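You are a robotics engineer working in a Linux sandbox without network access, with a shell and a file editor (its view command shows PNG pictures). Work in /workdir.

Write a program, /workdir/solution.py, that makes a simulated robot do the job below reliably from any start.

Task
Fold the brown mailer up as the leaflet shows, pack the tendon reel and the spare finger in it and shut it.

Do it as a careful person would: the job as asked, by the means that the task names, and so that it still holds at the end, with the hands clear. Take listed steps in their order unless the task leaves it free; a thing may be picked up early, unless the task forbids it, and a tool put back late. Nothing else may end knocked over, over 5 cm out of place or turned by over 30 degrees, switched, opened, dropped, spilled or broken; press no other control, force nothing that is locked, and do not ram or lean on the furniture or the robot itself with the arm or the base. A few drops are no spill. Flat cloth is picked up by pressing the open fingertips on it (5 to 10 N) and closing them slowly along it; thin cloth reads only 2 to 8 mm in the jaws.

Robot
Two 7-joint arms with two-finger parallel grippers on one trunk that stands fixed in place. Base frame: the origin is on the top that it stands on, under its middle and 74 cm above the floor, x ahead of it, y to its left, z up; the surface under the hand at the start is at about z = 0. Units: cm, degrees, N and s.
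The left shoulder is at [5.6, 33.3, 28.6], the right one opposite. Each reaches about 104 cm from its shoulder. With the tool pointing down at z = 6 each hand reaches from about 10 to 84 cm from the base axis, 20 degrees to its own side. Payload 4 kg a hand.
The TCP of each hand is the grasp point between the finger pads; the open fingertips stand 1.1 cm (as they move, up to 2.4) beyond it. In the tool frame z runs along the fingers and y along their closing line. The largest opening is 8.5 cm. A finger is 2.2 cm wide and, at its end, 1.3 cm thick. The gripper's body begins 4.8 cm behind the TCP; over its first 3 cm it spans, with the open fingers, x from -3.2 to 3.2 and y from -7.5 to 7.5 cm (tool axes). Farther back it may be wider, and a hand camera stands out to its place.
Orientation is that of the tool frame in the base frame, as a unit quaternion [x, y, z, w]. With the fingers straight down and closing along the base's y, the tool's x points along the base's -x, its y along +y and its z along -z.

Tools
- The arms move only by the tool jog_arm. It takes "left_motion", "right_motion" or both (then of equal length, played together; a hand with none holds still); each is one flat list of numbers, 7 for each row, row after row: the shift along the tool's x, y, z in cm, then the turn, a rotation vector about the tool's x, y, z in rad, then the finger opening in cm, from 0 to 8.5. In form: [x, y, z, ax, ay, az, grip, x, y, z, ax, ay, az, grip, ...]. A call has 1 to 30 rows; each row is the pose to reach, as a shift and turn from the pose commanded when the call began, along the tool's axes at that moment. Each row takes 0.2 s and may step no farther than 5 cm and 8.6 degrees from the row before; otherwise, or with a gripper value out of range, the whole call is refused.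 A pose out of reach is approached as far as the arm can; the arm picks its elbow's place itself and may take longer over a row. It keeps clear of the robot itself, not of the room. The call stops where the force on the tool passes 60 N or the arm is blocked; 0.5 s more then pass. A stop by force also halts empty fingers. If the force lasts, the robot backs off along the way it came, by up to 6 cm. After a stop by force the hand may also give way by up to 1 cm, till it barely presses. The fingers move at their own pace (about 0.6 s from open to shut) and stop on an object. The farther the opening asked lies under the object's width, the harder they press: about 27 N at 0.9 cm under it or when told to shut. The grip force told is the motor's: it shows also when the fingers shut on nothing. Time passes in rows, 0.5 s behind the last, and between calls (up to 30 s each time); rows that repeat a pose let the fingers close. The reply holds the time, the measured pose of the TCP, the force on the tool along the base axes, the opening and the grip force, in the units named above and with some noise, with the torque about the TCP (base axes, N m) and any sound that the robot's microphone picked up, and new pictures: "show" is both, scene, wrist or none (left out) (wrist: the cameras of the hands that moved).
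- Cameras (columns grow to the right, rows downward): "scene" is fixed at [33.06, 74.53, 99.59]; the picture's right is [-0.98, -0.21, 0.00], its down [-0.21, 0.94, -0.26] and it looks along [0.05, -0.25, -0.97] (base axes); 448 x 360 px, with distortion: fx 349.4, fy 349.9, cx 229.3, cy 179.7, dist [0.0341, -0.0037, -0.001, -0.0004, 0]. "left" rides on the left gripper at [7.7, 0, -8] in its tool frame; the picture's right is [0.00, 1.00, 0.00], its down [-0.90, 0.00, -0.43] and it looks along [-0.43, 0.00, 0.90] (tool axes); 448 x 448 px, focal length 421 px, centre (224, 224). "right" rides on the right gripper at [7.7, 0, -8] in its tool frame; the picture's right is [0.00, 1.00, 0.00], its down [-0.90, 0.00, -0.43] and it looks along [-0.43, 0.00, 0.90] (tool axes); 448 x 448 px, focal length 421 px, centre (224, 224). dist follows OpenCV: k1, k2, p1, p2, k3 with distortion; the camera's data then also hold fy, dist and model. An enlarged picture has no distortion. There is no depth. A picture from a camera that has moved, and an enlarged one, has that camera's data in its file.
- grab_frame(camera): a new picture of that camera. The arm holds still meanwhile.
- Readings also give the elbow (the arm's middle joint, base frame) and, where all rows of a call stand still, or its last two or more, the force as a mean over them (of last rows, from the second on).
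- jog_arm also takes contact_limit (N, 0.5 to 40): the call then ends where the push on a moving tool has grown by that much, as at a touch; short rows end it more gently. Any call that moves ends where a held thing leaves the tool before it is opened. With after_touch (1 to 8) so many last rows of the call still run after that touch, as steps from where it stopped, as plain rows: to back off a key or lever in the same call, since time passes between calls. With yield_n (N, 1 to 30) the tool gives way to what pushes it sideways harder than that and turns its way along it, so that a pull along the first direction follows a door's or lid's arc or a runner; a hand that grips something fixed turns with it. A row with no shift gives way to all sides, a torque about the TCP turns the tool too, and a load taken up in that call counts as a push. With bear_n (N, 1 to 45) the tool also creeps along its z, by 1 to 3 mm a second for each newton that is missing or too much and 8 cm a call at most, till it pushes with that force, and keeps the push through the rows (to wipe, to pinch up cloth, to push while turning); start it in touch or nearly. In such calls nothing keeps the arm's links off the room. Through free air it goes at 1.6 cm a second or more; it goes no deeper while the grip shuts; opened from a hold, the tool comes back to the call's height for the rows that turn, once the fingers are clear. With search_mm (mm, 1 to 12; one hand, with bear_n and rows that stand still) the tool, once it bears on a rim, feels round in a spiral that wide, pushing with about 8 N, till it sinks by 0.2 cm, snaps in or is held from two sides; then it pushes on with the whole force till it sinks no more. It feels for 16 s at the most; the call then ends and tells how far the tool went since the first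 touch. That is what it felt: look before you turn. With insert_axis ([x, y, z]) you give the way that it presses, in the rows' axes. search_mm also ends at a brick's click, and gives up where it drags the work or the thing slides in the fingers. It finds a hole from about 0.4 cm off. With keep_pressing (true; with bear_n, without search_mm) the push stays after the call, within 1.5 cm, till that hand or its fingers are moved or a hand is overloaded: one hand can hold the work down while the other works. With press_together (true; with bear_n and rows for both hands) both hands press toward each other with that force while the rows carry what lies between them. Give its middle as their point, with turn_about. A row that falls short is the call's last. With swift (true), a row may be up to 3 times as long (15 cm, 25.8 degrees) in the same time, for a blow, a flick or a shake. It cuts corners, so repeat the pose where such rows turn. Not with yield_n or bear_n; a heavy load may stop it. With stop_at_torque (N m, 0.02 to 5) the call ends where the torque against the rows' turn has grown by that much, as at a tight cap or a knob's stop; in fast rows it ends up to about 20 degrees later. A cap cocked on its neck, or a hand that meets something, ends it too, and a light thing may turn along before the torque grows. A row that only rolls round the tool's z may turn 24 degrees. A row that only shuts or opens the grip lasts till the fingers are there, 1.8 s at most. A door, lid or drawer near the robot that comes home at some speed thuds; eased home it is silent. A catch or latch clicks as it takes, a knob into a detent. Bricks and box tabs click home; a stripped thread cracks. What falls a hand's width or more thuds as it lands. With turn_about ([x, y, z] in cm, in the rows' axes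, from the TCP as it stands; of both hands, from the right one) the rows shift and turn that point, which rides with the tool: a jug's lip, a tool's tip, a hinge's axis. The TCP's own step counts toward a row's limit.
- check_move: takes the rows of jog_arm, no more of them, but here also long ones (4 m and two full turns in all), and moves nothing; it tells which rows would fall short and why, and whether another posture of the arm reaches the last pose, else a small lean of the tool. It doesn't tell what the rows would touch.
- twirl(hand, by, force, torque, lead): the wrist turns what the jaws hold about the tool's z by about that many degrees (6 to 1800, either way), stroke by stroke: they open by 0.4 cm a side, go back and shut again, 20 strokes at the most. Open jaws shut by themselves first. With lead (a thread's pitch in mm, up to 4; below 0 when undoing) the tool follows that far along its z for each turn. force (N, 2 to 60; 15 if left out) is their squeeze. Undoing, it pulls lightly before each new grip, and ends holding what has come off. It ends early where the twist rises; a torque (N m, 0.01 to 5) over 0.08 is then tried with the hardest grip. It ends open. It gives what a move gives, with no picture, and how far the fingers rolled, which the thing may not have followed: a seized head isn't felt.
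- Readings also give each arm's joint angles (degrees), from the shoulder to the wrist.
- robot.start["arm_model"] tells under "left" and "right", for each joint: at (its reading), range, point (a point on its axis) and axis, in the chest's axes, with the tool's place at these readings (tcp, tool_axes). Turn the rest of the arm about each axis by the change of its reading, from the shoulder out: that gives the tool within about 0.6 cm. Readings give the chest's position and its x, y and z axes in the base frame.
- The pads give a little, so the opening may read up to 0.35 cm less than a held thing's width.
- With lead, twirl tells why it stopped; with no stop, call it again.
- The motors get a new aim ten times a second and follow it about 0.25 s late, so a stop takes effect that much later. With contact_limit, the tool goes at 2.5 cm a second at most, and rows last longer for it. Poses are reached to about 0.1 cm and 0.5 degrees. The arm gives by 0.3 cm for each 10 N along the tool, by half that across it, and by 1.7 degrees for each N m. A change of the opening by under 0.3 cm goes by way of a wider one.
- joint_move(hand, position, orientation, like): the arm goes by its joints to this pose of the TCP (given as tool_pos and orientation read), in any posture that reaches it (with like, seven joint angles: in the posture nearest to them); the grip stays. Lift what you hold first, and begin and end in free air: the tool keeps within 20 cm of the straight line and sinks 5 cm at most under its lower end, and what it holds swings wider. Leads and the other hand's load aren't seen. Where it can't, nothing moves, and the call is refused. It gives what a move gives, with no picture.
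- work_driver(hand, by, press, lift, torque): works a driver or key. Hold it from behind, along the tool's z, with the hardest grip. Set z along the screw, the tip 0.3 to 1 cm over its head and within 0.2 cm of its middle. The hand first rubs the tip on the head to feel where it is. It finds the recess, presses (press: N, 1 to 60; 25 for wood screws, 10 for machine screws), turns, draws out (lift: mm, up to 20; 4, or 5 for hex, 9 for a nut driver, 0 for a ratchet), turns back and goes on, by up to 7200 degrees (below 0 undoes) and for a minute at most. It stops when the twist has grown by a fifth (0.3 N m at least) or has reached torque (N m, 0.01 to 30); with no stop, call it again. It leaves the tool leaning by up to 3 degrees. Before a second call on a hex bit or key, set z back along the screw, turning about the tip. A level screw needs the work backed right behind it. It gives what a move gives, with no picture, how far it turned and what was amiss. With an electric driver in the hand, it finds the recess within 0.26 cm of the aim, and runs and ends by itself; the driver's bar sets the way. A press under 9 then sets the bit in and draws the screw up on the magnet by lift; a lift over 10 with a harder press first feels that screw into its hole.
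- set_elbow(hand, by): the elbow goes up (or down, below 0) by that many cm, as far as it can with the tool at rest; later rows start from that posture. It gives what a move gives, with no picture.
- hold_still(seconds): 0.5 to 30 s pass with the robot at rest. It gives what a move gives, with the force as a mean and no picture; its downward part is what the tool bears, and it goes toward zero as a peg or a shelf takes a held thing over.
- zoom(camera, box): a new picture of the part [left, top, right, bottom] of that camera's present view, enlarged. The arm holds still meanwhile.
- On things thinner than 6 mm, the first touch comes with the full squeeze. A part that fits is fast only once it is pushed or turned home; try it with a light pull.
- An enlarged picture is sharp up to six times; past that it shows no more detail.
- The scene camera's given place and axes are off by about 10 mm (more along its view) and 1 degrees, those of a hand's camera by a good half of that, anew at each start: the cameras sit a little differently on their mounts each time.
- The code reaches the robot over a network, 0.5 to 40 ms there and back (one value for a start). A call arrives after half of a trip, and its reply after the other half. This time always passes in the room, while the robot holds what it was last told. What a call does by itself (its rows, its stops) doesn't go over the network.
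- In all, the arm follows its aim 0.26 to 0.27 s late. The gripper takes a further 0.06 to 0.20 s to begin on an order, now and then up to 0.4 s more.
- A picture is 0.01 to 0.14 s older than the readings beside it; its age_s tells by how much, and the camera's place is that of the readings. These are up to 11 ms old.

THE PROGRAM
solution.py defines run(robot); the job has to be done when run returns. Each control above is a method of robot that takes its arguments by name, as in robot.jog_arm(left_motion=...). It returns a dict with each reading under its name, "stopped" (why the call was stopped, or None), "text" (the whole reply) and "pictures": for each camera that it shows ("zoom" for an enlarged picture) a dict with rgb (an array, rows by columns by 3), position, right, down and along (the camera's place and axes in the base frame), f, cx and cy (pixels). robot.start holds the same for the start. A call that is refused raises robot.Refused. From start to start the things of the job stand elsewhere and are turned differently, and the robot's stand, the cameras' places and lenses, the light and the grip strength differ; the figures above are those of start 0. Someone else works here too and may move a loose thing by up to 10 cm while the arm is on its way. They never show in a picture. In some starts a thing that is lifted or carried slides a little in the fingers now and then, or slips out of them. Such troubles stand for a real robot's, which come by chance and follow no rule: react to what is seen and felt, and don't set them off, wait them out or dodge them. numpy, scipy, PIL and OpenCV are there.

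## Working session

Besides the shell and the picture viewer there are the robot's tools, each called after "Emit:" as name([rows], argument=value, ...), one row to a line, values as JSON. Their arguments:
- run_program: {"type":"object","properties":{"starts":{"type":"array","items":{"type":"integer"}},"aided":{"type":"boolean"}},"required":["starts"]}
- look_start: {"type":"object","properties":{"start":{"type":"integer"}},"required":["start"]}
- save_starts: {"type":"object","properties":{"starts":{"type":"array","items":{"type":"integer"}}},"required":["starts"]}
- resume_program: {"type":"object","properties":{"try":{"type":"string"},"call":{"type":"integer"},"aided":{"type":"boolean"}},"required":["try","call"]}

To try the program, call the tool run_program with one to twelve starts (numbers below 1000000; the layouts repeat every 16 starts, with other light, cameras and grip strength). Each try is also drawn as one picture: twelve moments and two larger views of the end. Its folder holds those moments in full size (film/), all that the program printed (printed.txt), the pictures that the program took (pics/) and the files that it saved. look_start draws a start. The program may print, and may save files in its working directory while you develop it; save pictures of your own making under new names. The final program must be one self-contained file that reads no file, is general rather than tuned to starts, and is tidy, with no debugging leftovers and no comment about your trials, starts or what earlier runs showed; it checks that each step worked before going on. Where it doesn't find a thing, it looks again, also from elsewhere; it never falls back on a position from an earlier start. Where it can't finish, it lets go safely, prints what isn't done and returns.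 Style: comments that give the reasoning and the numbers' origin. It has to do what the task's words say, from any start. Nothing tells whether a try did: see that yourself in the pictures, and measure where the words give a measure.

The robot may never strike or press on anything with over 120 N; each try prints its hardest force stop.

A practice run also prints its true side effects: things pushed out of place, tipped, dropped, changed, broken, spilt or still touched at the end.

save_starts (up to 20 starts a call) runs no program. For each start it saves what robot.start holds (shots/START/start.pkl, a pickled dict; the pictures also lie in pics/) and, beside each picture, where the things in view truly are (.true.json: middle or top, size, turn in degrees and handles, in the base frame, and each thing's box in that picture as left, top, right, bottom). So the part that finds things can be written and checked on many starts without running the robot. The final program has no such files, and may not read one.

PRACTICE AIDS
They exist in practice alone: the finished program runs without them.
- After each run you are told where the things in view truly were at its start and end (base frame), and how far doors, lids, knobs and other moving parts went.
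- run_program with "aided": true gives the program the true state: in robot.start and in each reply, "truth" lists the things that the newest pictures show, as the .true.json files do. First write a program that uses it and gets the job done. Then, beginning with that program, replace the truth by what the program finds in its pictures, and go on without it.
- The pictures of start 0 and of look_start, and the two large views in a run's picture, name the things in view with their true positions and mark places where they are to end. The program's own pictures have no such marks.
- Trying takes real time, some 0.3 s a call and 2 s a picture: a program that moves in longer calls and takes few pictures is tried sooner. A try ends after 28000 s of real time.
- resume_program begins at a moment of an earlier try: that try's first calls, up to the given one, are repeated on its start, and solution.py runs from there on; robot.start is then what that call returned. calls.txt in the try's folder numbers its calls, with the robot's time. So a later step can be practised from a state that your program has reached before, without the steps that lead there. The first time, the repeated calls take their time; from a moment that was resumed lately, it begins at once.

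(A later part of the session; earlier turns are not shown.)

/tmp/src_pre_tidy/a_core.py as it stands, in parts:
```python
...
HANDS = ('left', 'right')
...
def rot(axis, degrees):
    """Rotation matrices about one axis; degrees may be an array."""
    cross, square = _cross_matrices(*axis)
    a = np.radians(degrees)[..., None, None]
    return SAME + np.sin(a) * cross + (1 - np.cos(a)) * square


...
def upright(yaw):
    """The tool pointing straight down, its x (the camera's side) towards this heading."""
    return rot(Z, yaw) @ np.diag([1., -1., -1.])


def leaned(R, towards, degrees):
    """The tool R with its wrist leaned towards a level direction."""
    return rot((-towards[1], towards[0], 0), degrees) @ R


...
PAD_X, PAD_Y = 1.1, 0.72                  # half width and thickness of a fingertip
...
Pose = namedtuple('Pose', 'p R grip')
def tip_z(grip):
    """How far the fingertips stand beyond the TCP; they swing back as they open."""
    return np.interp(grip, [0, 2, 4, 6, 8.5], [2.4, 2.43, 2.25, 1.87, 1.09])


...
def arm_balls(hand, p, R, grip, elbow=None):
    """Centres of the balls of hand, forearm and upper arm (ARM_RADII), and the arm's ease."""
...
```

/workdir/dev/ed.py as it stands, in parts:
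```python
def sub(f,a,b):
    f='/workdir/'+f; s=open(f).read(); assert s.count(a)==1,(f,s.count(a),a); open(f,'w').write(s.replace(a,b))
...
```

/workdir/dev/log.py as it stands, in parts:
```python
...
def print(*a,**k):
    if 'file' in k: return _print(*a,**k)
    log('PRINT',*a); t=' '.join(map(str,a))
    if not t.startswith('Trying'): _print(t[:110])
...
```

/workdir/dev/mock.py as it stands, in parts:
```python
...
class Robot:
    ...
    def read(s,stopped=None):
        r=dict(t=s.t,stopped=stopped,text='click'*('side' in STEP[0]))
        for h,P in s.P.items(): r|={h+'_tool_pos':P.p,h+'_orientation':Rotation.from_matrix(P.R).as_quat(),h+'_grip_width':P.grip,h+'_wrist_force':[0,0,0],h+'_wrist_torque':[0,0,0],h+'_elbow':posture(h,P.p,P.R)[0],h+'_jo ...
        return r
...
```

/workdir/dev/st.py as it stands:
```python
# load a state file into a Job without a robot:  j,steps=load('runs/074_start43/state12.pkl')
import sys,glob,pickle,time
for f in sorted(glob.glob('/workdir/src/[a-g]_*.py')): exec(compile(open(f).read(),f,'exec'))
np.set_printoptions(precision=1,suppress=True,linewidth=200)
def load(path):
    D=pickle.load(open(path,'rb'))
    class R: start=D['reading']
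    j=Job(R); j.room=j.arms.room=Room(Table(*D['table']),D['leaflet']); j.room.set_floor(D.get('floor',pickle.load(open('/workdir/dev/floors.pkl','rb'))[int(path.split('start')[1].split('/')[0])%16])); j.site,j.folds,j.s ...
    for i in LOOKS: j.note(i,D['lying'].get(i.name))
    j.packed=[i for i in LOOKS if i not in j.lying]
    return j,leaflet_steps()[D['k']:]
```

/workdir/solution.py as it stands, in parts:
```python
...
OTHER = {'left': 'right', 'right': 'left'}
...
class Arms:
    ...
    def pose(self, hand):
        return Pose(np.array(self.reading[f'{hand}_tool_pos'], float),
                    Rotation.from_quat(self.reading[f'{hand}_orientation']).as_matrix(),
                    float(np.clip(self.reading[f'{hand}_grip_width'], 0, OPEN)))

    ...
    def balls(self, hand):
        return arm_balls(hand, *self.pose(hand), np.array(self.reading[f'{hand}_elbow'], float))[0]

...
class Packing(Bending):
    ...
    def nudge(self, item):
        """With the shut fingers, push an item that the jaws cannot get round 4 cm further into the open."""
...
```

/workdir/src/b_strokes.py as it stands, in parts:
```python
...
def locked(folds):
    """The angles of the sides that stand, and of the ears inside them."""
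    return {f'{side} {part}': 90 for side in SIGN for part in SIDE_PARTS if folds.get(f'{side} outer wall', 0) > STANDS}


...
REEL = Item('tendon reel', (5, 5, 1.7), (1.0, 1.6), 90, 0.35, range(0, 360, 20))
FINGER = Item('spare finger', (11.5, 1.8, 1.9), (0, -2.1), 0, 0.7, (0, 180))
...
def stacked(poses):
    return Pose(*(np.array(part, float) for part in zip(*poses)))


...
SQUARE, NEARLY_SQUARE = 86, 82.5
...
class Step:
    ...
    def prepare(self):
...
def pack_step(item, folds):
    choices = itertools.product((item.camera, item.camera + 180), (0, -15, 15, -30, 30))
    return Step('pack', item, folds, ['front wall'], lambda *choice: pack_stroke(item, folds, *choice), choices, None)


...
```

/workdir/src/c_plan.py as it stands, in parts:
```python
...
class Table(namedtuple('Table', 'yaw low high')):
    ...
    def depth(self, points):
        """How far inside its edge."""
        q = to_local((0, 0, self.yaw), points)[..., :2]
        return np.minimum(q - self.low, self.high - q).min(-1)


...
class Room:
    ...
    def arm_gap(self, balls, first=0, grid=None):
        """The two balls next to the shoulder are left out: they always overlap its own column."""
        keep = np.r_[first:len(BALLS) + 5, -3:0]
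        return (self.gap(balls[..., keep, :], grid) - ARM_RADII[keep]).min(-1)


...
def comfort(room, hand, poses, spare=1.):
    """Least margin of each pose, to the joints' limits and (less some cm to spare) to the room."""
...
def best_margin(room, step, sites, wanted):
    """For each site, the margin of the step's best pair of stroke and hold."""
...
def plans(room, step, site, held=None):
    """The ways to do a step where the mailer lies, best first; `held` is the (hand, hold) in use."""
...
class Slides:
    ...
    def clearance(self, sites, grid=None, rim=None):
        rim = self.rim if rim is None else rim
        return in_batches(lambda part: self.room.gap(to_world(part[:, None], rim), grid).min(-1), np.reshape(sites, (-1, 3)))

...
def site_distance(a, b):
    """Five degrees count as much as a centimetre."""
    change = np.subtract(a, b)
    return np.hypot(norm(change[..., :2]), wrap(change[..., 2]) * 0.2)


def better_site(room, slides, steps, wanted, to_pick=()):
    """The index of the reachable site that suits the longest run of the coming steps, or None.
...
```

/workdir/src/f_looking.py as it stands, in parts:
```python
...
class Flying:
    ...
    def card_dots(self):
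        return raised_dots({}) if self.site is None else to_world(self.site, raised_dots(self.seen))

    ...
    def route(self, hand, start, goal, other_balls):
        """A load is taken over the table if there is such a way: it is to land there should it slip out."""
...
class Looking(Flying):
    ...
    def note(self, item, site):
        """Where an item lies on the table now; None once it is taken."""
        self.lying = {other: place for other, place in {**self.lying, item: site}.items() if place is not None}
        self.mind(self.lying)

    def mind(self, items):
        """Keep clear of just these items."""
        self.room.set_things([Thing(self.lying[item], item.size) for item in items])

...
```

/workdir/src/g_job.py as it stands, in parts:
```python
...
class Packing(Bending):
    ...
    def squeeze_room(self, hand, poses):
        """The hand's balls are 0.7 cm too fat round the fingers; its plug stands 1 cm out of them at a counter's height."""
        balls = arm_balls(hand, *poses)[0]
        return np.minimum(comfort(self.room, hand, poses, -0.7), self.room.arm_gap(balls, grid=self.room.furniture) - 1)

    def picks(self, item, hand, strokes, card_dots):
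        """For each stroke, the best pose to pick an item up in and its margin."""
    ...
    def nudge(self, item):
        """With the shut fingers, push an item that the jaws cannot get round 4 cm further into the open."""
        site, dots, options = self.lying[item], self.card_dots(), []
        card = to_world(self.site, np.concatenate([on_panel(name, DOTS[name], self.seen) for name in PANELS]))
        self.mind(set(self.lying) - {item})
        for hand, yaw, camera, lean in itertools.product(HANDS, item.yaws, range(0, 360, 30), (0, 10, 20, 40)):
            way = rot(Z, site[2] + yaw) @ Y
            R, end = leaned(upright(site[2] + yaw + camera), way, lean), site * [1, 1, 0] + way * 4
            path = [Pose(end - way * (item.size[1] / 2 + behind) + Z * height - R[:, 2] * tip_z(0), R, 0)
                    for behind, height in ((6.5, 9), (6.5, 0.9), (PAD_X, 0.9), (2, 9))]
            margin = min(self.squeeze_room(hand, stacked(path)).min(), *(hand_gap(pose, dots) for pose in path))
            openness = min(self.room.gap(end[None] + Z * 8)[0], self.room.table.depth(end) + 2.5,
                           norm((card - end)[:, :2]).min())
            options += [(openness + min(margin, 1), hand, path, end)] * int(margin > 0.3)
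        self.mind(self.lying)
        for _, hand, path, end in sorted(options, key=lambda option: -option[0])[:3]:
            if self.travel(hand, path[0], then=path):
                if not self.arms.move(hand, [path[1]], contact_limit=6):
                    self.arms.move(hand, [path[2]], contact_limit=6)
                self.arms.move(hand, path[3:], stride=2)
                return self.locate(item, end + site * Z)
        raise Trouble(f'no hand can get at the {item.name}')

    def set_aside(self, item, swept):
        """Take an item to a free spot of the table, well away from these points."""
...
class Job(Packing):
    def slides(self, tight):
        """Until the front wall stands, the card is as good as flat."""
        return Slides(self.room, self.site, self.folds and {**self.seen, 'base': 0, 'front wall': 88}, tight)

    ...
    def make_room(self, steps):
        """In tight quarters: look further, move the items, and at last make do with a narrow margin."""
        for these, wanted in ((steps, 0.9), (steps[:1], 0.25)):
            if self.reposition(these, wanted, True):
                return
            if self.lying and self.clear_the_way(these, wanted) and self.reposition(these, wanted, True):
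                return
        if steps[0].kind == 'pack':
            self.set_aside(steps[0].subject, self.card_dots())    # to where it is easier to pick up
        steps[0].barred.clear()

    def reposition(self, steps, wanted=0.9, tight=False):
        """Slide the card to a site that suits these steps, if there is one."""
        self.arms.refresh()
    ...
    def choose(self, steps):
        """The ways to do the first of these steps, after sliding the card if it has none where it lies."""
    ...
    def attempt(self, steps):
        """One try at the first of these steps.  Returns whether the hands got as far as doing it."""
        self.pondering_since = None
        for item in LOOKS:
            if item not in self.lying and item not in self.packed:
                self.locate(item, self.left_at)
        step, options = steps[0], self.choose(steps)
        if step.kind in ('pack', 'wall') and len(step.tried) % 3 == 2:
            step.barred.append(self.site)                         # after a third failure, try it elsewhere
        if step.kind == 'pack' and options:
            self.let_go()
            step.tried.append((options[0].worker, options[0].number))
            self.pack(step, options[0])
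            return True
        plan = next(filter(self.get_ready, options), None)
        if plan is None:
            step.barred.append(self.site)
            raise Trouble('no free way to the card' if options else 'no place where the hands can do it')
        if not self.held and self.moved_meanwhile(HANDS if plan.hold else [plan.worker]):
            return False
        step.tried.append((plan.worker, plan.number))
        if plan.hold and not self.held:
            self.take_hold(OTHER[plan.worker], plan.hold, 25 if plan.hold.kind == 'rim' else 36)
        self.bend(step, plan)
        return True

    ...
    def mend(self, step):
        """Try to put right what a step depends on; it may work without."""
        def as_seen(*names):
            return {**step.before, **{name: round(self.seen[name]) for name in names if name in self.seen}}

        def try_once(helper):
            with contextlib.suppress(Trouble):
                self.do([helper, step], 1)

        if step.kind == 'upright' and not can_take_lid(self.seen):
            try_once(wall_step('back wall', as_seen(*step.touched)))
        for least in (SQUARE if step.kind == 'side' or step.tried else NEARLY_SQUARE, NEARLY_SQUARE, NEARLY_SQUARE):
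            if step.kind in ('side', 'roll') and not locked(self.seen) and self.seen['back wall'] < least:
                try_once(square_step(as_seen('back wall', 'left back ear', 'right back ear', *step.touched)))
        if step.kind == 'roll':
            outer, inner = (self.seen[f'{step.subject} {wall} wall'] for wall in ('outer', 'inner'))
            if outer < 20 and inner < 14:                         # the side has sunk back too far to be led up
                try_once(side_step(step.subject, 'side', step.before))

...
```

```bash
cd /workdir; cat > /tmp/a123.py <<'EOF'
exec(open('/workdir/dev/st.py').read())
j,steps=load('runs/082_start123/state12.pkl'); item=FINGER
print(j.room.table,j.lying[item],j.room.table.depth(j.lying[item]*[1,1,0]),item.size,item.yaws,item.camera)
st=pack_step(item,{}).prepare().strokes
for h in HANDS: print(h,[round(float(m),1) for _,m in j.picks(item,h,st,j.card_dots())])
site=j.lying[item]; dots=j.card_dots(); j.mind([])
res=[]
for hand,yaw,camera,lean in itertools.product(['left'],range(0,360,90),range(0,360,30),(0,10,20,30,40)):
    way=rot(Z,site[2]+yaw)@Y; R,end=leaned(upright(site[2]+yaw+camera),way,lean),site*[1,1,0]+way*4
    half=item.size[1]/2 if yaw%180==0 else item.size[0]/2
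    path=[Pose(end-way*(half+b)+Z*h-R[:,2]*tip_z(0),R,0) for b,h in ((6.5,9),(6.5,0.9),(PAD_X,0.9),(2,9))]
    P=stacked(path); balls=arm_balls(hand,*P)[0]
    res.append((round(float(j.squeeze_room(hand,P).min()),2),yaw,camera,lean,way,comfort(j.room,hand,P,-0.7),j.room.arm_gap(balls,grid=j.room.furniture)-1))
for yaw in range(0,360,90):
    for r in sorted([r for r in res if r[1]==yaw],key=lambda r:-r[0])[:4]: print(r)
EOF
cat > /tmp/a124.py <<'EOF'
exec(open('/workdir/dev/st.py').read())
j,steps=load('runs/082_start124/state0.pkl'); j.note(FINGER,np.array([29.9,-15.1,43.5])); j.note(REEL,np.array([21.3,-11.9,0]))
s=steps[0]; print(j.room.table)
for site in ([24.65,30.03,-75.4],[21,26.2,-72.1],[26,32.2,-72.1],[23.7,29,-69]):
    site=np.array(site); p=next(plans(j.room,s,site),None); print(site,best_margin(j.room,s,site[None],0.1),p and p.margin)
j.site=np.array([23.7,29,-69.])
for tight in (False,True):
    sl=j.slides(tight); cells=np.nonzero(np.isfinite(sl.cost))[0]; print(len(cells),sl.clearance(sl.start),[t[2] for t in sl.tests])
    m=best_margin(j.room,s,sl.sites[cells],0.1); cl=sl.clearance(sl.sites[cells]); o=np.argsort(-m)[:12]
    print(np.column_stack([sl.sites[cells][o],m[o],cl[o],site_distance(sl.sites[cells][o],j.site)]))
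    for w in (0.9,0.25):
        c=better_site(j.room,sl,steps[:1],w); print(w,c is not None and sl.sites[c])
EOF
(timeout 50 python /tmp/a123.py > /tmp/a123.txt 2>&1 &  timeout 50 python /tmp/a124.py > /tmp/a124.txt 2>&1; wait); cat /tmp/a123.txt /tmp/a124.txt; sed -n 25,135p src/c_plan.py
```

```text
Table(yaw=-135.0, low=array([-76.5, -26. ]), high=array([41.5, 43.5])) [ 46.9  53.7 -48.9] 5.359638609129121 (11.5, 1.8, 1.9) (0, 180) 0
left [-1.3, -1.5, -1.2, -1.7, -1.1, -1.3, -1.2, -1.5, -1.1, -1.7]
right [-25.5, -29.0, -22.3, -32.6, -19.7, -25.5, -22.3, -29.0, -19.7, -32.6]
(-0.68, 0, 300, 0, array([0.8, 0.7, 0. ]), array([6.4, 5.6, 1. , 3. ]), array([ 5.7,  4.7, -0.7,  1.3]))
(-1.36, 0, 240, 0, array([0.8, 0.7, 0. ]), array([-1.4, -1.4, -0.9, -1. ]), array([ 5. ,  4.6, -0.8,  0.5]))
(-1.57, 0, 270, 0, array([0.8, 0.7, 0. ]), array([-1.1, -1.1, -1.6, -1.5]), array([ 6.5,  4.7, -0.7,  2.7]))
(-2.37, 0, 330, 0, array([0.8, 0.7, 0. ]), array([ 4.9,  4.7, -0.7,  0.4]), array([ 3.2,  3. , -2.4, -1.3]))
(1.51, 90, 210, 0, array([-0.7,  0.8,  0. ]), array([4.7, 3.6, 3.2, 4.4]), array([3. , 1.9, 1.5, 2.7]))
(1.31, 90, 210, 10, array([-0.7,  0.8,  0. ]), array([4.4, 3.1, 1.3, 3. ]), array([2.9, 1.7, 1.3, 2.6]))
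(1.22, 90, 150, 20, array([-0.7,  0.8,  0. ]), array([3.3, 3.3, 2.9, 3. ]), array([1.6, 1.6, 1.2, 1.3]))
(1.07, 90, 150, 30, array([-0.7,  0.8,  0. ]), array([3.2, 3.1, 2.8, 2.9]), array([1.5, 1.4, 1.1, 1.2]))
(0.17, 180, 120, 10, array([-0.8, -0.7,  0. ]), array([1.9, 1.9, 0.5, 5.4]), array([0.2, 0.2, 5.6, 4.7]))
(-0.33, 180, 90, 10, array([-0.8, -0.7,  0. ]), array([-0.3,  0.3,  0.5,  0.4]), array([1.9, 0.3, 5.7, 6.3]))
(-2.06, 180, 120, 0, array([-0.8, -0.7,  0. ]), array([ 0.7, -0.4,  5. ,  5.2]), array([-1. , -2.1,  3.3,  3.5]))
(-2.14, 180, 90, 0, array([-0.8, -0.7,  0. ]), array([-1.7, -1.7, -1.3, -1.3]), array([ 0.5, -2.1,  3.3,  4.5]))
(1.36, 270, 30, 40, array([ 0.7, -0.8,  0. ]), array([3.4, 3.1, 3.4, 3.7]), array([1.7, 1.4, 1.7, 2. ]))
(1.31, 270, 0, 40, array([ 0.7, -0.8,  0. ]), array([3.7, 3. , 3.4, 3.9]), array([2. , 1.3, 1.7, 2.2]))
(1.23, 270, 30, 30, array([ 0.7, -0.8,  0. ]), array([3.3, 2.9, 3.3, 3.7]), array([1.6, 1.2, 1.6, 2. ]))
(1.17, 270, 0, 30, array([ 0.7, -0.8,  0. ]), array([4.2, 2.9, 3.2, 4.4]), array([2.5, 1.2, 1.5, 2.7]))
Table(yaw=-135.0, low=array([-66.5, -26. ]), high=array([45.5, 43.5]))
[ 24.6  30.  -75.4] [1.6] 1.53416109085083
[ 21.   26.2 -72.1] [-9.] None
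[ 26.   32.2 -72.1] [2.2] 1.9005203247070312
[ 23.7  29.  -69. ] [-9.] None
417 [-0.4] [array([1.5], dtype=float32), array([6.2], dtype=float32), array([17.1], dtype=float32)]
[[ 25.7  32.  -69.    2.4   1.7   3.6]
 [ 25.7  31.  -69.    2.2   1.4   2.8]
 [ 24.7  33.  -69.    1.7   1.7   4.1]
 [ 24.7  32.  -69.    1.4   1.3   3.2]
 [ 24.7  31.  -69.    1.3   0.9   2.2]
 [ 24.7  30.  -69.    1.    0.7   1.4]
 [ 23.7  33.  -69.    0.8   0.8   4. ]
 [  3.7  22.  -69.    0.7  -3.3  21.2]
 [ 23.7  32.  -69.    0.4   0.5   3. ]
 [ 13.7  16.  -69.    0.4  -1.8  16.4]
 [  3.7  23.  -69.    0.3  -4.2  20.9]
 [  4.7  22.  -69.    0.3  -3.6  20.2]]
0.9 [ 25.7  31.  -69. ]
0.25 [ 25.7  31.  -69. ]
417 [-0.4] [array([1.5], dtype=float32), array([6.2], dtype=float32), array([17.1], dtype=float32)]
[[ 25.7  32.  -69.    2.4   1.7   3.6]
 [ 25.7  31.  -69.    2.2   1.4   2.8]
 [ 24.7  33.  -69.    1.7   1.7   4.1]
 [ 24.7  32.  -69.    1.4   1.3   3.2]
 [ 24.7  31.  -69.    1.3   0.9   2.2]
 [ 24.7  30.  -69.    1.    0.7   1.4]
 [ 23.7  33.  -69.    0.8   0.8   4. ]
 [  3.7  22.  -69.    0.7  -3.3  21.2]
 [ 23.7  32.  -69.    0.4   0.5   3. ]
 [ 13.7  16.  -69.    0.4  -1.8  16.4]
 [  3.7  23.  -69.    0.3  -4.2  20.9]
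 [  4.7  22.  -69.    0.3  -3.6  20.2]]
0.9 [ 25.7  31.  -69. ]
0.25 [ 25.7  31.  -69. ]
def rod_distance(points, a, b, radius):
    a, b = np.array(a, float), np.array(b, float)
    along = np.clip((points - a) @ (b - a) / ((b - a) @ (b - a)), 0, 1)
    return norm(points - a - along[..., None] * (b - a)) - radius


class Room:
    """Distance to everything that must not be touched, kept on a grid."""
    CORNER, CELL, SHAPE = (-66, -105, 0), 1.5, (112, 141, 56)

    def __init__(self, table=None, leaflet=None):
        self.table, self.leaflet = table, leaflet
        slabs = [self.distances(self.cells(slice(k, k + 8))) for k in range(0, self.SHAPE[0], 8)]
        self.trunk, self.furniture, *columns = (np.concatenate(parts, dtype='f4') for parts in zip(*slabs))
        self.columns, self.own = dict(zip(SHOULDER, columns)), np.minimum.reduce([self.trunk, *columns])
        self.set_things([])

    def cells(self, along_x=slice(None), along_z=slice(None)):
        x, y, z = (corner + self.CELL * np.arange(size) for corner, size in zip(self.CORNER, self.SHAPE))
        return np.stack(np.meshgrid(x[along_x], y, z[along_z], indexing='ij'), -1)

    def level_cells(self):
        return self.cells(along_z=slice(1))[:, :, 0]

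    def distances(self, p):
        """To the trunk, to the furniture and to each arm's column."""
        table, leaflet = self.table, self.leaflet
        columns = [rod_distance(p, shoulder - 40 * Z, shoulder, 4.7) for shoulder in SHOULDER.values()]
        trunk = [np.maximum(norm(p[..., :2]) - 5.2, p[..., 2] - 4),               # its foot,
                 np.maximum(norm(p[..., :2] + (1.5, 0)) - 4.6, p[..., 2] - 9),    # its neck,
                 box_distance(p, (-12, -3, 8), (8, 3, 13)),                       # its bracket
                 rod_distance(p, (-1, 0, 10), (-22, 0, 75), 3.5)]                 # and its pole
        around = [np.full(p.shape[:-1], 99.)]
        if leaflet is not None:                                                   # an easel leaning back
            q = to_local(leaflet, p)
            around.append(np.maximum(box_distance(q, (-21.3, -9.8, -9), (21.3, 300, 27)),
                                     -(q[..., 1] + 9.8) * 0.87 + q[..., 2] * 0.49))
        if table is not None:
            # The wall is behind the table.  At either end, a counter of the usual size (90 cm high,
            # 62 deep) may stand against that wall, with jars on it a hand's length from its edge.
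            q = to_local((0, 0, table.yaw), p) - [0, table.high[1], 0]
            q[..., 0] = np.maximum(q[..., 0] - table.high[0], table.low[0] - q[..., 0])
            around += [-q[..., 1], box_distance(q, (2.5, -63, -9), (300, 99, 16.5)),
                       box_distance(q, (14, -60, -9), (300, 99, 38))]
        return [np.minimum.reduce(trunk), np.minimum.reduce(around), *columns]

    def set_floor(self, seen):
        """Beyond the table's edge the card may only go where the floor was seen: elsewhere another table may abut."""
        barred = ndimage.binary_opening(~seen & (self.table.depth(self.level_cells()) < -3), np.ones((3, 3)))
        gaps = ndimage.distance_transform_edt(~barred) - ndimage.distance_transform_edt(barred)
        self.beyond = np.repeat(self.CELL * gaps[..., None], self.SHAPE[2], -1).astype('f4')

    def set_things(self, things):
        self.around = self.furniture.copy()
        for thing in things:
            q = to_local(thing.site, self.cells(along_z=slice(12)))
            half = np.array(thing.size) / 2
            near = box_distance(q, -half * [1, 1, 9], half * [1, 1, 2])
            self.around[:, :, :12] = np.minimum(self.around[:, :, :12], near)
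        self.grid = np.minimum(self.own, self.around)
        # The robot takes no arm within 1.8 cm of the other one's column.
        self.grid_for = {hand: np.minimum(self.grid, self.columns[OTHER[hand]] - 1.8) for hand in HANDS}

    def gap(self, points, grid=None):
        """Interpolated between the cells; OpenCV does that for two axes many times faster than SciPy."""
        x, y, z = (np.clip((np.asarray(points)[..., k].astype('f4').ravel() - self.CORNER[k]) / self.CELL, 0, size - 1.05)
                   for k, size in enumerate(self.SHAPE))
        sheet, width = (self.grid if grid is None else grid).reshape(-1, self.SHAPE[2]), min(len(x), 4096)
        if not width:
            return np.zeros(np.shape(points)[:-1])
        columns, rows = (np.resize(part, (-(-len(x) // width), width)) for part in (z, y + np.floor(x) * self.SHAPE[1]))
        near, far = (cv2.remap(sheet[skip:], columns, rows, cv2.INTER_LINEAR).ravel()[:len(x)] for skip in (0, self.SHAPE[1]))
        return (near + (far - near) * (x - np.floor(x))).reshape(np.shape(points)[:-1])

    def arm_gap(self, balls, first=0, grid=None):
        """The two balls next to the shoulder are left out: they always overlap its own column."""
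        keep = np.r_[first:len(BALLS) + 5, -3:0]
        return (self.gap(balls[..., keep, :], grid) - ARM_RADII[keep]).min(-1)


# ---------------------------------------------------------------------------- choosing strokes and sites

def placed(sites, poses):
    """Poses of the mailer frame in the base frame; arrays of sites and of poses broadcast."""
    sites = np.asarray(sites, float)
    turn = rot(Z, sites[..., 2])
    return Pose(apply(turn, poses.p) + sites * [1, 1, 0], turn @ poses.R, poses.grip)


def shifted(poses, by):
    return [pose._replace(p=pose.p + by) for pose in poses]


def picked(poses, *index):
    return Pose(*(part[index] for part in poses))


def comfort(room, hand, poses, spare=1.):
    """Least margin of each pose, to the joints' limits and (less some cm to spare) to the room."""
    ease = posture(hand, poses.p, poses.R)[2]
    fine = ease > 0
    balls = arm_balls(hand, poses.p[fine], poses.R[fine], np.broadcast_to(poses.grip, ease.shape)[fine])[0]
    ease[fine] = np.minimum(ease[fine], room.arm_gap(balls, grid=room.grid_for[hand]) - spare)
    return ease


def margins(room, step, sites, worker, wanted=0.):
    """Margins of a step's strokes and of its holds at each site; over 3 cm is as good as any.

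    Whatever has fallen below the wanted margin is not looked at any further.
    """
```

```bash
cd /workdir; rm -rf /tmp/src_082; cp -r src /tmp/src_082; cat > /tmp/e9.py <<'EOF'
exec(open('/workdir/dev/ed.py').read())
G='src/g_job.py'
sub(G,"itertools.product(HANDS, item.yaws, range(0, 360, 30), (0, 10, 20, 40)):","itertools.product(HANDS, item.yaws, range(0, 360, 15), (0, 5, 10, 15, 20, 30, 40)):")
sub(G,"* int(margin > 0.3)","* int(margin > 0.1)")
sub(G,"""            self.set_aside(steps[0].subject, self.card_dots())    # to where it is easier to pick up
        steps[0].barred.clear()
""","""            self.set_aside(steps[0].subject, self.card_dots())    # to where it is easier to pick up
        if steps[0].barred:                                       # the only good sites may lie next to a bad one
            steps[0].barred.clear()
            self.reposition(steps[:1], 0.25, True)
""")
sub(G,"""        step, options = steps[0], self.choose(steps)
""","""        step, site_before = steps[0], self.site
        options = self.choose(steps)
""")
sub(G,"""        if plan is None:
            step.barred.append(self.site)
""","""        if plan is None:
            if options or site_distance(self.site, site_before) < 1:              # a slide that fell short is carried on
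                step.barred.append(self.site)
""")
sub(G,"""        for least in (SQUARE if step.kind == 'side' or step.tried else NEARLY_SQUARE, NEARLY_SQUARE, NEARLY_SQUARE):
            if step.kind in ('side', 'roll') and not locked(self.seen) and self.seen['back wall'] < least:
""","""        # A back wall that leans back lifts its ears, by 1 mm a degree, into the way of the side that is rolled over them.
        if locked(self.seen):                                     # only a side that is still flat leaves its ear free
            limits = [SQUARE - 1.5, NEARLY_SQUARE] * (step.kind == 'side')
        else:
            limits = [SQUARE if step.kind == 'side' or step.tried else NEARLY_SQUARE, NEARLY_SQUARE, NEARLY_SQUARE]
        for least in limits:
            if step.kind in ('side', 'roll') and self.seen['back wall'] < least:
""")
EOF
python /tmp/e9.py && ./build && (timeout 45 python dev/mock.py 123 /workdir/runs/082_start123/state12.pkl > /tmp/m123.txt 2>&1 & timeout 30 python dev/mock.py 118 /workdir/runs/082_start118/state9.pkl > /tmp/m118.txt 2>&1; wait); for s in 123 118; do cat /tmp/m$s.txt; grep -v "no route" /tmp/mock/$s/log.txt | head -n 24 | cut -c1-180; done
```

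```text
   0s c-1 == 12 pack the spare finger [2s] [26.8 16.9  9.4]
   1s c1   find1 prior [0. 0. 0.] err [0. 0. 0.] 1.00/0.10 b=0 fw=92 bw=83 lid=-42 lbe=89 rbe=90 lfe=85 rfe=90 row=90 rwt=90 riw=90 
   1s c1 == 9 raise the left side [2s] [33.5 37.7 64.8]
   1s c1 == helper: set the back wall square
  19s c7   glance2 prior [0. 0. 0.] fit [0. 0. 0.] 1.00/0.10 free 1.00 
  21s c9   hold left pinch [ 4.1 -5.1  3.4] lean 15 g 0.23
  21s c9   bend right m 3.0 axis [-0.2 -0.   1. ] cam [-0. -1. -0.] tip [-8.4  3.5  6.2]
  33s c15   find3 prior [0. 0. 0.] err [0. 0. 0.] 1.00/0.10 b=0 fw=90 bw=89 lid=-42 lbe=88 rbe=90 lfe=85 rfe=90 row=90 rwt=90 riw=90 
  36s c16   bend right m 1.4 axis [-0.3 -0.2  0.9] cam [ 0.1 -1.  -0.2] tip [-17.5  -1.2  -0.6]
  57s c24   find4 prior [0. 0. 0.] err [0. 0. 0.] 1.00/0.10 b=0 fw=90 bw=89 lid=-42 lbe=88 rbe=90 lfe=85 rfe=90 row=90 rwt=90 riw=90 low=40 lwt=22 liw=14 
  57s c24 == 10 roll in and lock the left side [7s] [33.3 37.8 65.6]
  59s c25   bend right m 1.2 axis [-0. -0.  1.] cam [ 0. -1.  0.] tip [-18.4   1.2   7.7]
  74s c31   find5 prior [0. 0. 0.] err [0. 0. 0.] 1.00/0.10 b=0 fw=90 bw=89 lid=-42 lbe=90 rbe=90 lfe=90 rfe=90 row=90 rwt=90 riw=90 low=90 lwt=90 liw=90 
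  74s c31 == 11 pack the tendon reel [9s] [33.5 37.3 64.2]
  81s c34   item tendon reel [58.06 48.63  0.  ] 1.00 [0. 0. 0.]
  88s c39   glance6 prior [0. 0. 0.] fit [0. 0. 0.] 1.00/0.10 free 1.00 
  92s c41   touch True z 3.32 of 2.62 [0. 0. 0.] [0. 0. 0.]
  97s c45   item tendon reel [32.46 38.86  0.  ] 1.00 [0. 0. 0.]
  97s c45 == 12 pack the spare finger [10s] [33.5 37.3 64.2]
 100s c46   item spare finger [ 49.88  63.49 -86.59] 1.00 [0. 0. 0.]
 113s c52   glance7 prior [0. 0. 0.] fit [0. 0. 0.] 1.00/0.10 free 1.00 
 116s c54   touch True z 4.03 of 3.33 [0. 0. 0.] [0. 0. 0.]
 122s c58   item spare finger [35.36 36.35  0.  ] 1.00 [0. 0. 0.]
 122s c58 == 13 bend the left lid wing [11s] [33.5 37.3 64.2]
```

```bash
cd /workdir; cat > /tmp/b123.py <<'EOF'
exec(open('/workdir/dev/st.py').read())
j,steps=load('runs/082_start123/state12.pkl'); item=FINGER
def tr(hand,goal,then=()):
    print(hand,goal.p,[p.p for p in then],j.squeeze_room(hand,stacked(then)))
    r=j.route(hand,j.arms.pose(hand),goal,j.arms.balls(OTHER[hand])); print('route',r and len(r)); return False
j.travel=tr; t=time.time()
try: j.nudge(item)
except Trouble as e: print(e,time.time()-t)
j.note(item,j.lying[item]+[-3,-2.6,0]); st=pack_step(item,{}).prepare().strokes
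print([round(float(m),1) for _,m in j.picks(item,'left',st,j.card_dots())])
EOF
timeout 25 python /tmp/b123.py; sed -n 46,112p src/f_looking.py; ./build final; wc -l solution.py; grep -nE "open\(|pickle|truth|print\(|TODO|start [0-9]" solution.py; awk 'length>128{print FNR": "$0}' solution.py
```

```text
left [49.2 55.7 11.4] [array([49.2, 55.7, 11.4]), array([49.2, 55.7,  3.3]), array([45.1, 52.1,  3.3]), array([45.8, 52.7, 11.4])] [1.8 0.3 0.5 4.1]
route 46
left [49.2 55.7 11.4] [array([49.2, 55.7, 11.4]), array([49.2, 55.7,  3.3]), array([45.1, 52.1,  3.3]), array([45.8, 52.7, 11.4])] [0.2 0.2 0.5 4.7]
route 44
no hand can get at the spare finger 1.3994710445404053
[2.6, 2.7, 2.5, 2.3, 2.3, 2.6, 2.5, 2.7, 2.3, 2.8]
                return arms.unwind(hand)

    def route(self, hand, start, goal, other_balls):
        """A load is taken over the table if there is such a way: it is to land there should it slip out."""
        self.arms.refresh()
        self.pondering_since, load = self.pondering_since or time.process_time(), self.arms.loads.get(hand, ())
        routes = (air_route(self.room, hand, start, goal, other_balls, self.card_dots(), load, over_table,
                            self.random, self.pondering_since + 25)
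                  for over_table in ((True, False) if len(load) else [False]))
        return next(filter(None, routes), None)

    def try_flights(self, flights):
        """Do these (hand, goal) flights one after the other, provided that there is a way for all."""
        arms, routes = self.arms, []
        for hand, _ in flights:
            if arms.is_wound_up(hand):
                self.unwind(hand)
        poses, balls = ({hand: get(hand) for hand in HANDS} for get in (arms.pose, arms.balls))
        for hand, goal in flights:
            routes.append(self.route(hand, poses[hand], goal, balls[OTHER[hand]]))
            if routes[-1] is None:
                return False
            poses[hand], balls[hand] = goal, arm_balls(hand, *goal)[0]
        self.pondering_since = None
        try:
            for (hand, _), route in zip(flights, routes):
                self.fly(hand, route)
        except Stuck:
            return False
        return True

    def asides(self, hand, poses):
        """A few flights that put an idle hand where the other one can take these poses, and best fly straight to them."""
        arms, mover = self.arms, OTHER[hand]
        way = from_polar(mover, np.linspace(polar(mover, arms.pose(mover)), polar(mover, picked(poses, 0)), 6), OPEN)
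        there = np.concatenate([arm_balls(mover, *poses)[0], arms.balls(mover)[None]])
        wide, near = (resting_poses(self.room, hand, arms.aim[hand], avoid)
                      for avoid in (np.concatenate([there, arm_balls(mover, *way)[0]]), there))
        return [(hand, pose) for pose in wide[:16:15] + near[:16:15]]

    def part(self):
        """Take the hands back to their own sides, once they have got in each other's way."""
        self.pondering_since = None
        homes = {hand: from_polar(hand, [(-SIGN[hand] * 30, 34, 34, 0, 0, 0)], self.arms.aim[hand].grip) for hand in HANDS}
        flights = [(hand, pose) for hand in HANDS for pose in resting_poses(
            self.room, hand, picked(homes[hand], 0), arm_balls(OTHER[hand], *homes[OTHER[hand]])[0])[:1]]
        return self.try_flights(flights) or self.try_flights(flights[::-1])

    def rise(self):
        """Take the free hands well above the card, unless the other one is busy."""
        for hand in HANDS:
            if not (self.held or self.arms.loads) and self.arms.pose(hand).p[2] < 24:
                any(self.try_flights([aside]) for aside in self.asides(hand, stacked([self.arms.pose(OTHER[hand])])))

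    def travel(self, hand, goal, then=None):
        """Fly one hand; the other one steps aside if it is in the way.

        `then` are the poses that this hand is to work through, with the other one above the card's reach.
        """
        idle, poses = OTHER[hand], stacked([goal] if then is None else some(then, min(len(then), 12)))

        def got_there():
            clear = (balls_gap(self.arms.balls(idle), ARM_RADII, arm_balls(hand, *poses)[0], ARM_RADII).min() > 3
                     and (then is None or self.arms.pose(idle).p[2] > 25))
            return ((clear and self.try_flights([(hand, goal)]))
                    or any(self.try_flights([aside, (hand, goal)]) for aside in self.asides(idle, poses)))

3052 solution.py
3034:            print(f'Trying again to {step.title}: {why}.')
3047:        print('Not done: a side of the box has sprung open.' if job.loose_sides() else 'The mailer is folded, packed and shut.')
3049:        print(f'Giving up: {trouble}. Not done:', '; '.join(step.title for step in steps) or 'taking the hands away')
```

Emit:
run_program(starts=[131,132,133,134,135,136,137,138,139,140])

```text
start 131: the program ran to its end; ended at 1017 s after 441 calls; force stops 0; side effects: none; picture: runs/083_start131/film.png
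truly, at the start (base frame, cm): brown mailer middle [27.3, 42.4, 0.1], turned -99.0 degrees; tendon reel middle [54.5, 58.3, 0.9], turned -154.0 degrees; brown mailer inside top [27.7, 42.3, 0.3], turned -99.0 degrees; spare finger middle [38.5, 62.0, 1.0], turned 118.0 degrees; leaflet middle [56.8, 19.4, 13.3], turned -128.0 degrees; brown mailer left inner wall middle [30.0, 60.5, 0.1], turned to -0.0 degrees (shut 90.0, open 0.0); brown mailer left wall top middle [29.5, 57.3, 0.1], turned to -0.0 degrees (shut 90.0, open 0.0); brown mailer left front ear middle [21.0, 54.1, 0.1], turned to -0.0 degrees (shut 90.0, open 0.0); brown mailer left outer wall middle [29.0, 54.0, 0.1], turned to -0.0 degrees (shut 90.0, open 0.0); brown mailer right inner wall middle [24.5, 24.3, 0.1], turned to -0.0 degrees (shut 90.0, open 0.0); brown mailer right wall top middle [25.0, 27.5, 0.1], turned to -0.0 degrees (shut 90.0, open 0.0); brown mailer right lid wing middle [41.8, 30.1, 0.1], turned to 0.0 degrees (shut 90.0, open 0.0); brown mailer right back ear middle [33.6, 30.6, 0.1], turned to 0.0 degrees (shut 90.0, open 0.0); brown mailer left back ear middle [36.8, 51.7, 0.1], turned to 0.0 degrees (shut 90.0, open 0.0); brown mailer right outer wall middle [25.5, 30.8, 0.1], turned to -0.0 degrees (shut 90.0, open 0.0)
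truly, at the end (base frame, cm): brown mailer left wall top middle [33.1, 42.6, 6.2], turned to 83.5 degrees (shut 90.0, open 0.0); brown mailer left front ear middle [36.0, 42.8, 3.0], turned to 89.4 degrees (shut 90.0, open 0.0); brown mailer lid middle [32.7, 51.1, 6.0], turned to 91.2 degrees (shut 90.0, open 0.0); brown mailer left lid wing middle [33.0, 43.6, 3.7], turned to 95.9 degrees (shut 90.0, open 0.0); brown mailer left inner wall middle [33.1, 42.9, 3.3], turned to 95.8 degrees (shut 90.0, open 0.0); brown mailer left outer wall middle [33.1, 42.3, 3.2], turned to 89.6 degrees (shut 90.0, open 0.0); brown mailer front wall middle [37.9, 51.3, 3.1], turned to 89.1 degrees (shut 90.0, open 0.0); brown mailer tuck flap middle [37.6, 51.3, 3.0], turned to 88.4 degrees (shut 90.0, open 0.0); leaflet middle [56.8, 19.4, 13.3], turned -128.0 degrees; brown mailer right wall top middle [32.3, 59.5, 6.2], turned to 83.7 degrees (shut 90.0, open 0.0); brown mailer back wall middle [27.6, 50.8, 3.2], turned to 91.3 degrees (shut 90.0, open 0.0); brown mailer right lid wing middle [32.3, 58.5, 3.7], turned to 96.0 degrees (shut 90.0, open 0.0); brown mailer right inner wall middle [32.3, 59.2, 3.3], turned to 95.6 degrees (shut 90.0, open 0.0); brown mailer right outer wall middle [32.2, 59.8, 3.2], turned to 89.6 degrees (shut 90.0, open 0.0); lid middle [68.6, 75.7, 27.4], turned -135.0 degrees; silica gel jar middle [68.6, 75.7, 21.9], turned -135.0 degrees
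truly, parts that move: brown mailer left inner wall turns from 90 (shut) to 0 (open) degrees: -0 at the start, -0 to 96.8 on the way, 95.8 at the end; brown mailer left wall top turns from 90 (shut) to 0 (open) degrees: -0 at the start, -0 to 89 on the way, 83.5 at the end; brown mailer left front ear turns from 90 (shut) to 0 (open) degrees: -0 at the start, -0.9 to 90.1 on the way, 89.4 at the end; brown mailer left outer wall turns from 90 (shut) to 0 (open) degrees: -0 at the start, -0 to 90.4 on the way, 89.6 at the end; brown mailer right inner wall turns from 90 (shut) to 0 (open) degrees: -0 at the start, -0 to 102.3 on the way, 95.6 at the end; brown mailer right wall top turns from 90 (shut) to 0 (open) degrees: -0 at the start, -0.9 to 84.5 on the way, 83.7 at the end; brown mailer right lid wing turns from 90 (shut) to 0 (open) degrees: 0 at the start, -4.9 to 172 on the way, 96 at the end; brown mailer right back ear turns from 90 (shut) to 0 (open) degrees: 0 at the start, -80.3 to 137.9 on the way, 89.5 at the end
The mailer is folded, packed and shut.

start 132: the program ran to its end; ended at 1161 s after 528 calls; force stops 0; side effects: none; picture: runs/083_start132/film.png
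truly, at the start (base frame, cm): brown mailer middle [29.5, 40.4, 0.1], turned 173.0 degrees; tendon reel middle [62.4, 61.5, 0.9], turned -93.0 degrees; brown mailer inside top [29.4, 40.0, 0.3], turned 173.0 degrees; spare finger middle [40.8, 59.9, 1.0], turned 36.0 degrees; brown mailer left front ear middle [41.0, 47.0, 0.1], turned to -0.0 degrees (shut 90.0, open 0.0); brown mailer front wall middle [30.4, 48.4, 0.1], turned to 0.0 degrees (shut 90.0, open 0.0); brown mailer left outer wall middle [41.1, 38.9, 0.1], turned to -0.0 degrees (shut 90.0, open 0.0); brown mailer left wall top middle [44.4, 38.6, 0.1], turned to -0.0 degrees (shut 90.0, open 0.0); brown mailer left inner wall middle [47.6, 38.2, 0.1], turned to -0.0 degrees (shut 90.0, open 0.0); brown mailer left back ear middle [39.1, 31.1, 0.1], turned to 0.0 degrees (shut 90.0, open 0.0); brown mailer right front ear middle [19.8, 49.6, 0.1], turned to -0.0 degrees (shut 90.0, open 0.0); brown mailer back wall middle [28.5, 32.3, 0.1], turned to -0.0 degrees (shut 90.0, open 0.0); brown mailer tuck flap middle [26.6, 16.7, 0.1], turned to -0.0 degrees (shut 90.0, open 0.0); leaflet middle [68.4, 30.8, 13.3], turned -134.0 degrees; brown mailer right outer wall middle [17.8, 41.8, 0.1], turned to -0.0 degrees (shut 90.0, open 0.0); brown mailer left lid wing middle [37.4, 23.1, 0.1], turned to 0.0 degrees (shut 90.0, open 0.0)
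truly, at the end (base frame, cm): brown mailer left wall top middle [29.5, 41.3, 6.2], turned to 83.1 degrees (shut 90.0, open 0.0); brown mailer left front ear middle [32.4, 41.7, 3.0], turned to 89.4 degrees (shut 90.0, open 0.0); brown mailer left lid wing middle [29.3, 42.2, 3.7], turned to 96.0 degrees (shut 90.0, open 0.0); brown mailer lid middle [28.3, 49.6, 6.0], turned to 91.2 degrees (shut 90.0, open 0.0); brown mailer left inner wall middle [29.5, 41.6, 3.3], turned to 96.1 degrees (shut 90.0, open 0.0); brown mailer left outer wall middle [29.6, 41.0, 3.2], turned to 89.6 degrees (shut 90.0, open 0.0); brown mailer front wall middle [33.4, 50.4, 3.1], turned to 89.1 degrees (shut 90.0, open 0.0); brown mailer tuck flap middle [33.2, 50.3, 3.1], turned to 88.4 degrees (shut 90.0, open 0.0); brown mailer right wall top middle [27.1, 58.0, 6.2], turned to 93.4 degrees (shut 90.0, open 0.0); brown mailer back wall middle [23.3, 48.9, 3.2], turned to 91.2 degrees (shut 90.0, open 0.0); brown mailer right lid wing middle [27.2, 57.1, 3.7], turned to 94.9 degrees (shut 90.0, open 0.0); brown mailer right inner wall middle [27.1, 57.7, 3.2], turned to 85.9 degrees (shut 90.0, open 0.0); brown mailer right outer wall middle [27.1, 58.3, 3.2], turned to 89.6 degrees (shut 90.0, open 0.0); leaflet middle [68.4, 30.8, 13.3], turned -134.0 degrees
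truly, parts that move: brown mailer left front ear turns from 90 (shut) to 0 (open) degrees: -0 at the start, -1.1 to 91 on the way, 89.4 at the end; brown mailer front wall turns from 90 (shut) to 0 (open) degrees: 0 at the start, 0 to 90.9 on the way, 89.1 at the end; brown mailer left outer wall turns from 90 (shut) to 0 (open) degrees: -0 at the start, -0.4 to 90.4 on the way, 89.6 at the end; brown mailer left wall top turns from 90 (shut) to 0 (open) degrees: -0 at the start, -1.1 to 87.7 on the way, 83.1 at the end; brown mailer left inner wall turns from 90 (shut) to 0 (open) degrees: -0 at the start, -0 to 108.9 on the way, 96.1 at the end; brown mailer left back ear turns from 90 (shut) to 0 (open) degrees: 0 at the start, -80.3 to 133.6 on the way, 89.5 at the end; brown mailer right front ear turns from 90 (shut) to 0 (open) degrees: -0 at the start, -1.1 to 89.5 on the way, 89.4 at the end; brown mailer back wall turns from 90 (shut) to 0 (open) degrees: -0 at the start, -0.4 to 143.1 on the way, 91.2 at the end
Trying again to raise the back wall: the edge slipped off the finger.
The mailer is folded, packed and shut.

start 133: the program ran to its end; ended at 1203 s after 521 calls; force stops 0; side effects: none; picture: runs/083_start133/film.png
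truly, at the start (base frame, cm): brown mailer middle [28.1, 37.4, 0.1], turned 152.0 degrees; tendon reel middle [47.4, 46.3, 0.9], turned 112.0 degrees; brown mailer inside top [27.9, 37.0, 0.3], turned 152.0 degrees; spare finger middle [35.7, 58.2, 1.0], turned -154.0 degrees; leaflet middle [45.4, 5.0, 13.3], turned -139.0 degrees; lid middle [61.5, 68.6, 27.4], turned -135.0 degrees; silica gel jar middle [61.5, 68.6, 21.9], turned -135.0 degrees; brown mailer left front ear middle [41.3, 39.5, 0.1], turned to -0.0 degrees (shut 90.0, open 0.0); brown mailer front wall middle [31.9, 44.5, 0.1], turned to 0.0 degrees (shut 90.0, open 0.0); brown mailer left lid wing middle [29.3, 18.4, 0.1], turned to 0.0 degrees (shut 90.0, open 0.0); brown mailer left outer wall middle [38.5, 31.9, 0.1], turned to -0.0 degrees (shut 90.0, open 0.0); brown mailer left wall top middle [41.4, 30.3, 0.1], turned to -0.0 degrees (shut 90.0, open 0.0); brown mailer left back ear middle [33.8, 25.3, 0.1], turned to 0.0 degrees (shut 90.0, open 0.0); brown mailer right front ear middle [22.4, 49.4, 0.1], turned to -0.0 degrees (shut 90.0, open 0.0); brown mailer left inner wall middle [44.3, 28.8, 0.1], turned to -0.0 degrees (shut 90.0, open 0.0); desiccant pot middle [68.6, 78.5, 17.8], turned -135.0 degrees
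truly, at the end (base frame, cm): brown mailer left wall top middle [39.0, 34.7, 6.2], turned to 82.8 degrees (shut 90.0, open 0.0); lid middle [61.5, 68.6, 27.4], turned -135.0 degrees; brown mailer left lid wing middle [39.1, 35.6, 3.7], turned to 95.7 degrees (shut 90.0, open 0.0); brown mailer left outer wall middle [39.0, 34.4, 3.2], turned to 89.6 degrees (shut 90.0, open 0.0); brown mailer left inner wall middle [39.1, 35.0, 3.3], turned to 96.5 degrees (shut 90.0, open 0.0); silica gel jar middle [61.5, 68.6, 21.9], turned -135.0 degrees; brown mailer front wall middle [45.5, 42.2, 3.1], turned to 89.1 degrees (shut 90.0, open 0.0); brown mailer lid middle [40.4, 43.0, 6.0], turned to 91.2 degrees (shut 90.0, open 0.0); brown mailer tuck flap middle [45.2, 42.2, 3.0], turned to 88.4 degrees (shut 90.0, open 0.0); brown mailer right wall top middle [41.7, 51.3, 6.2], turned to 84.8 degrees (shut 90.0, open 0.0); leaflet middle [45.4, 5.0, 13.3], turned -139.0 degrees; brown mailer right inner wall middle [41.6, 51.0, 3.3], turned to 94.5 degrees (shut 90.0, open 0.0); brown mailer right outer wall middle [41.7, 51.6, 3.2], turned to 89.6 degrees (shut 90.0, open 0.0); brown mailer back wall middle [35.4, 43.8, 3.2], turned to 91.3 degrees (shut 90.0, open 0.0); desiccant pot middle [68.6, 78.5, 17.8], turned -135.0 degrees
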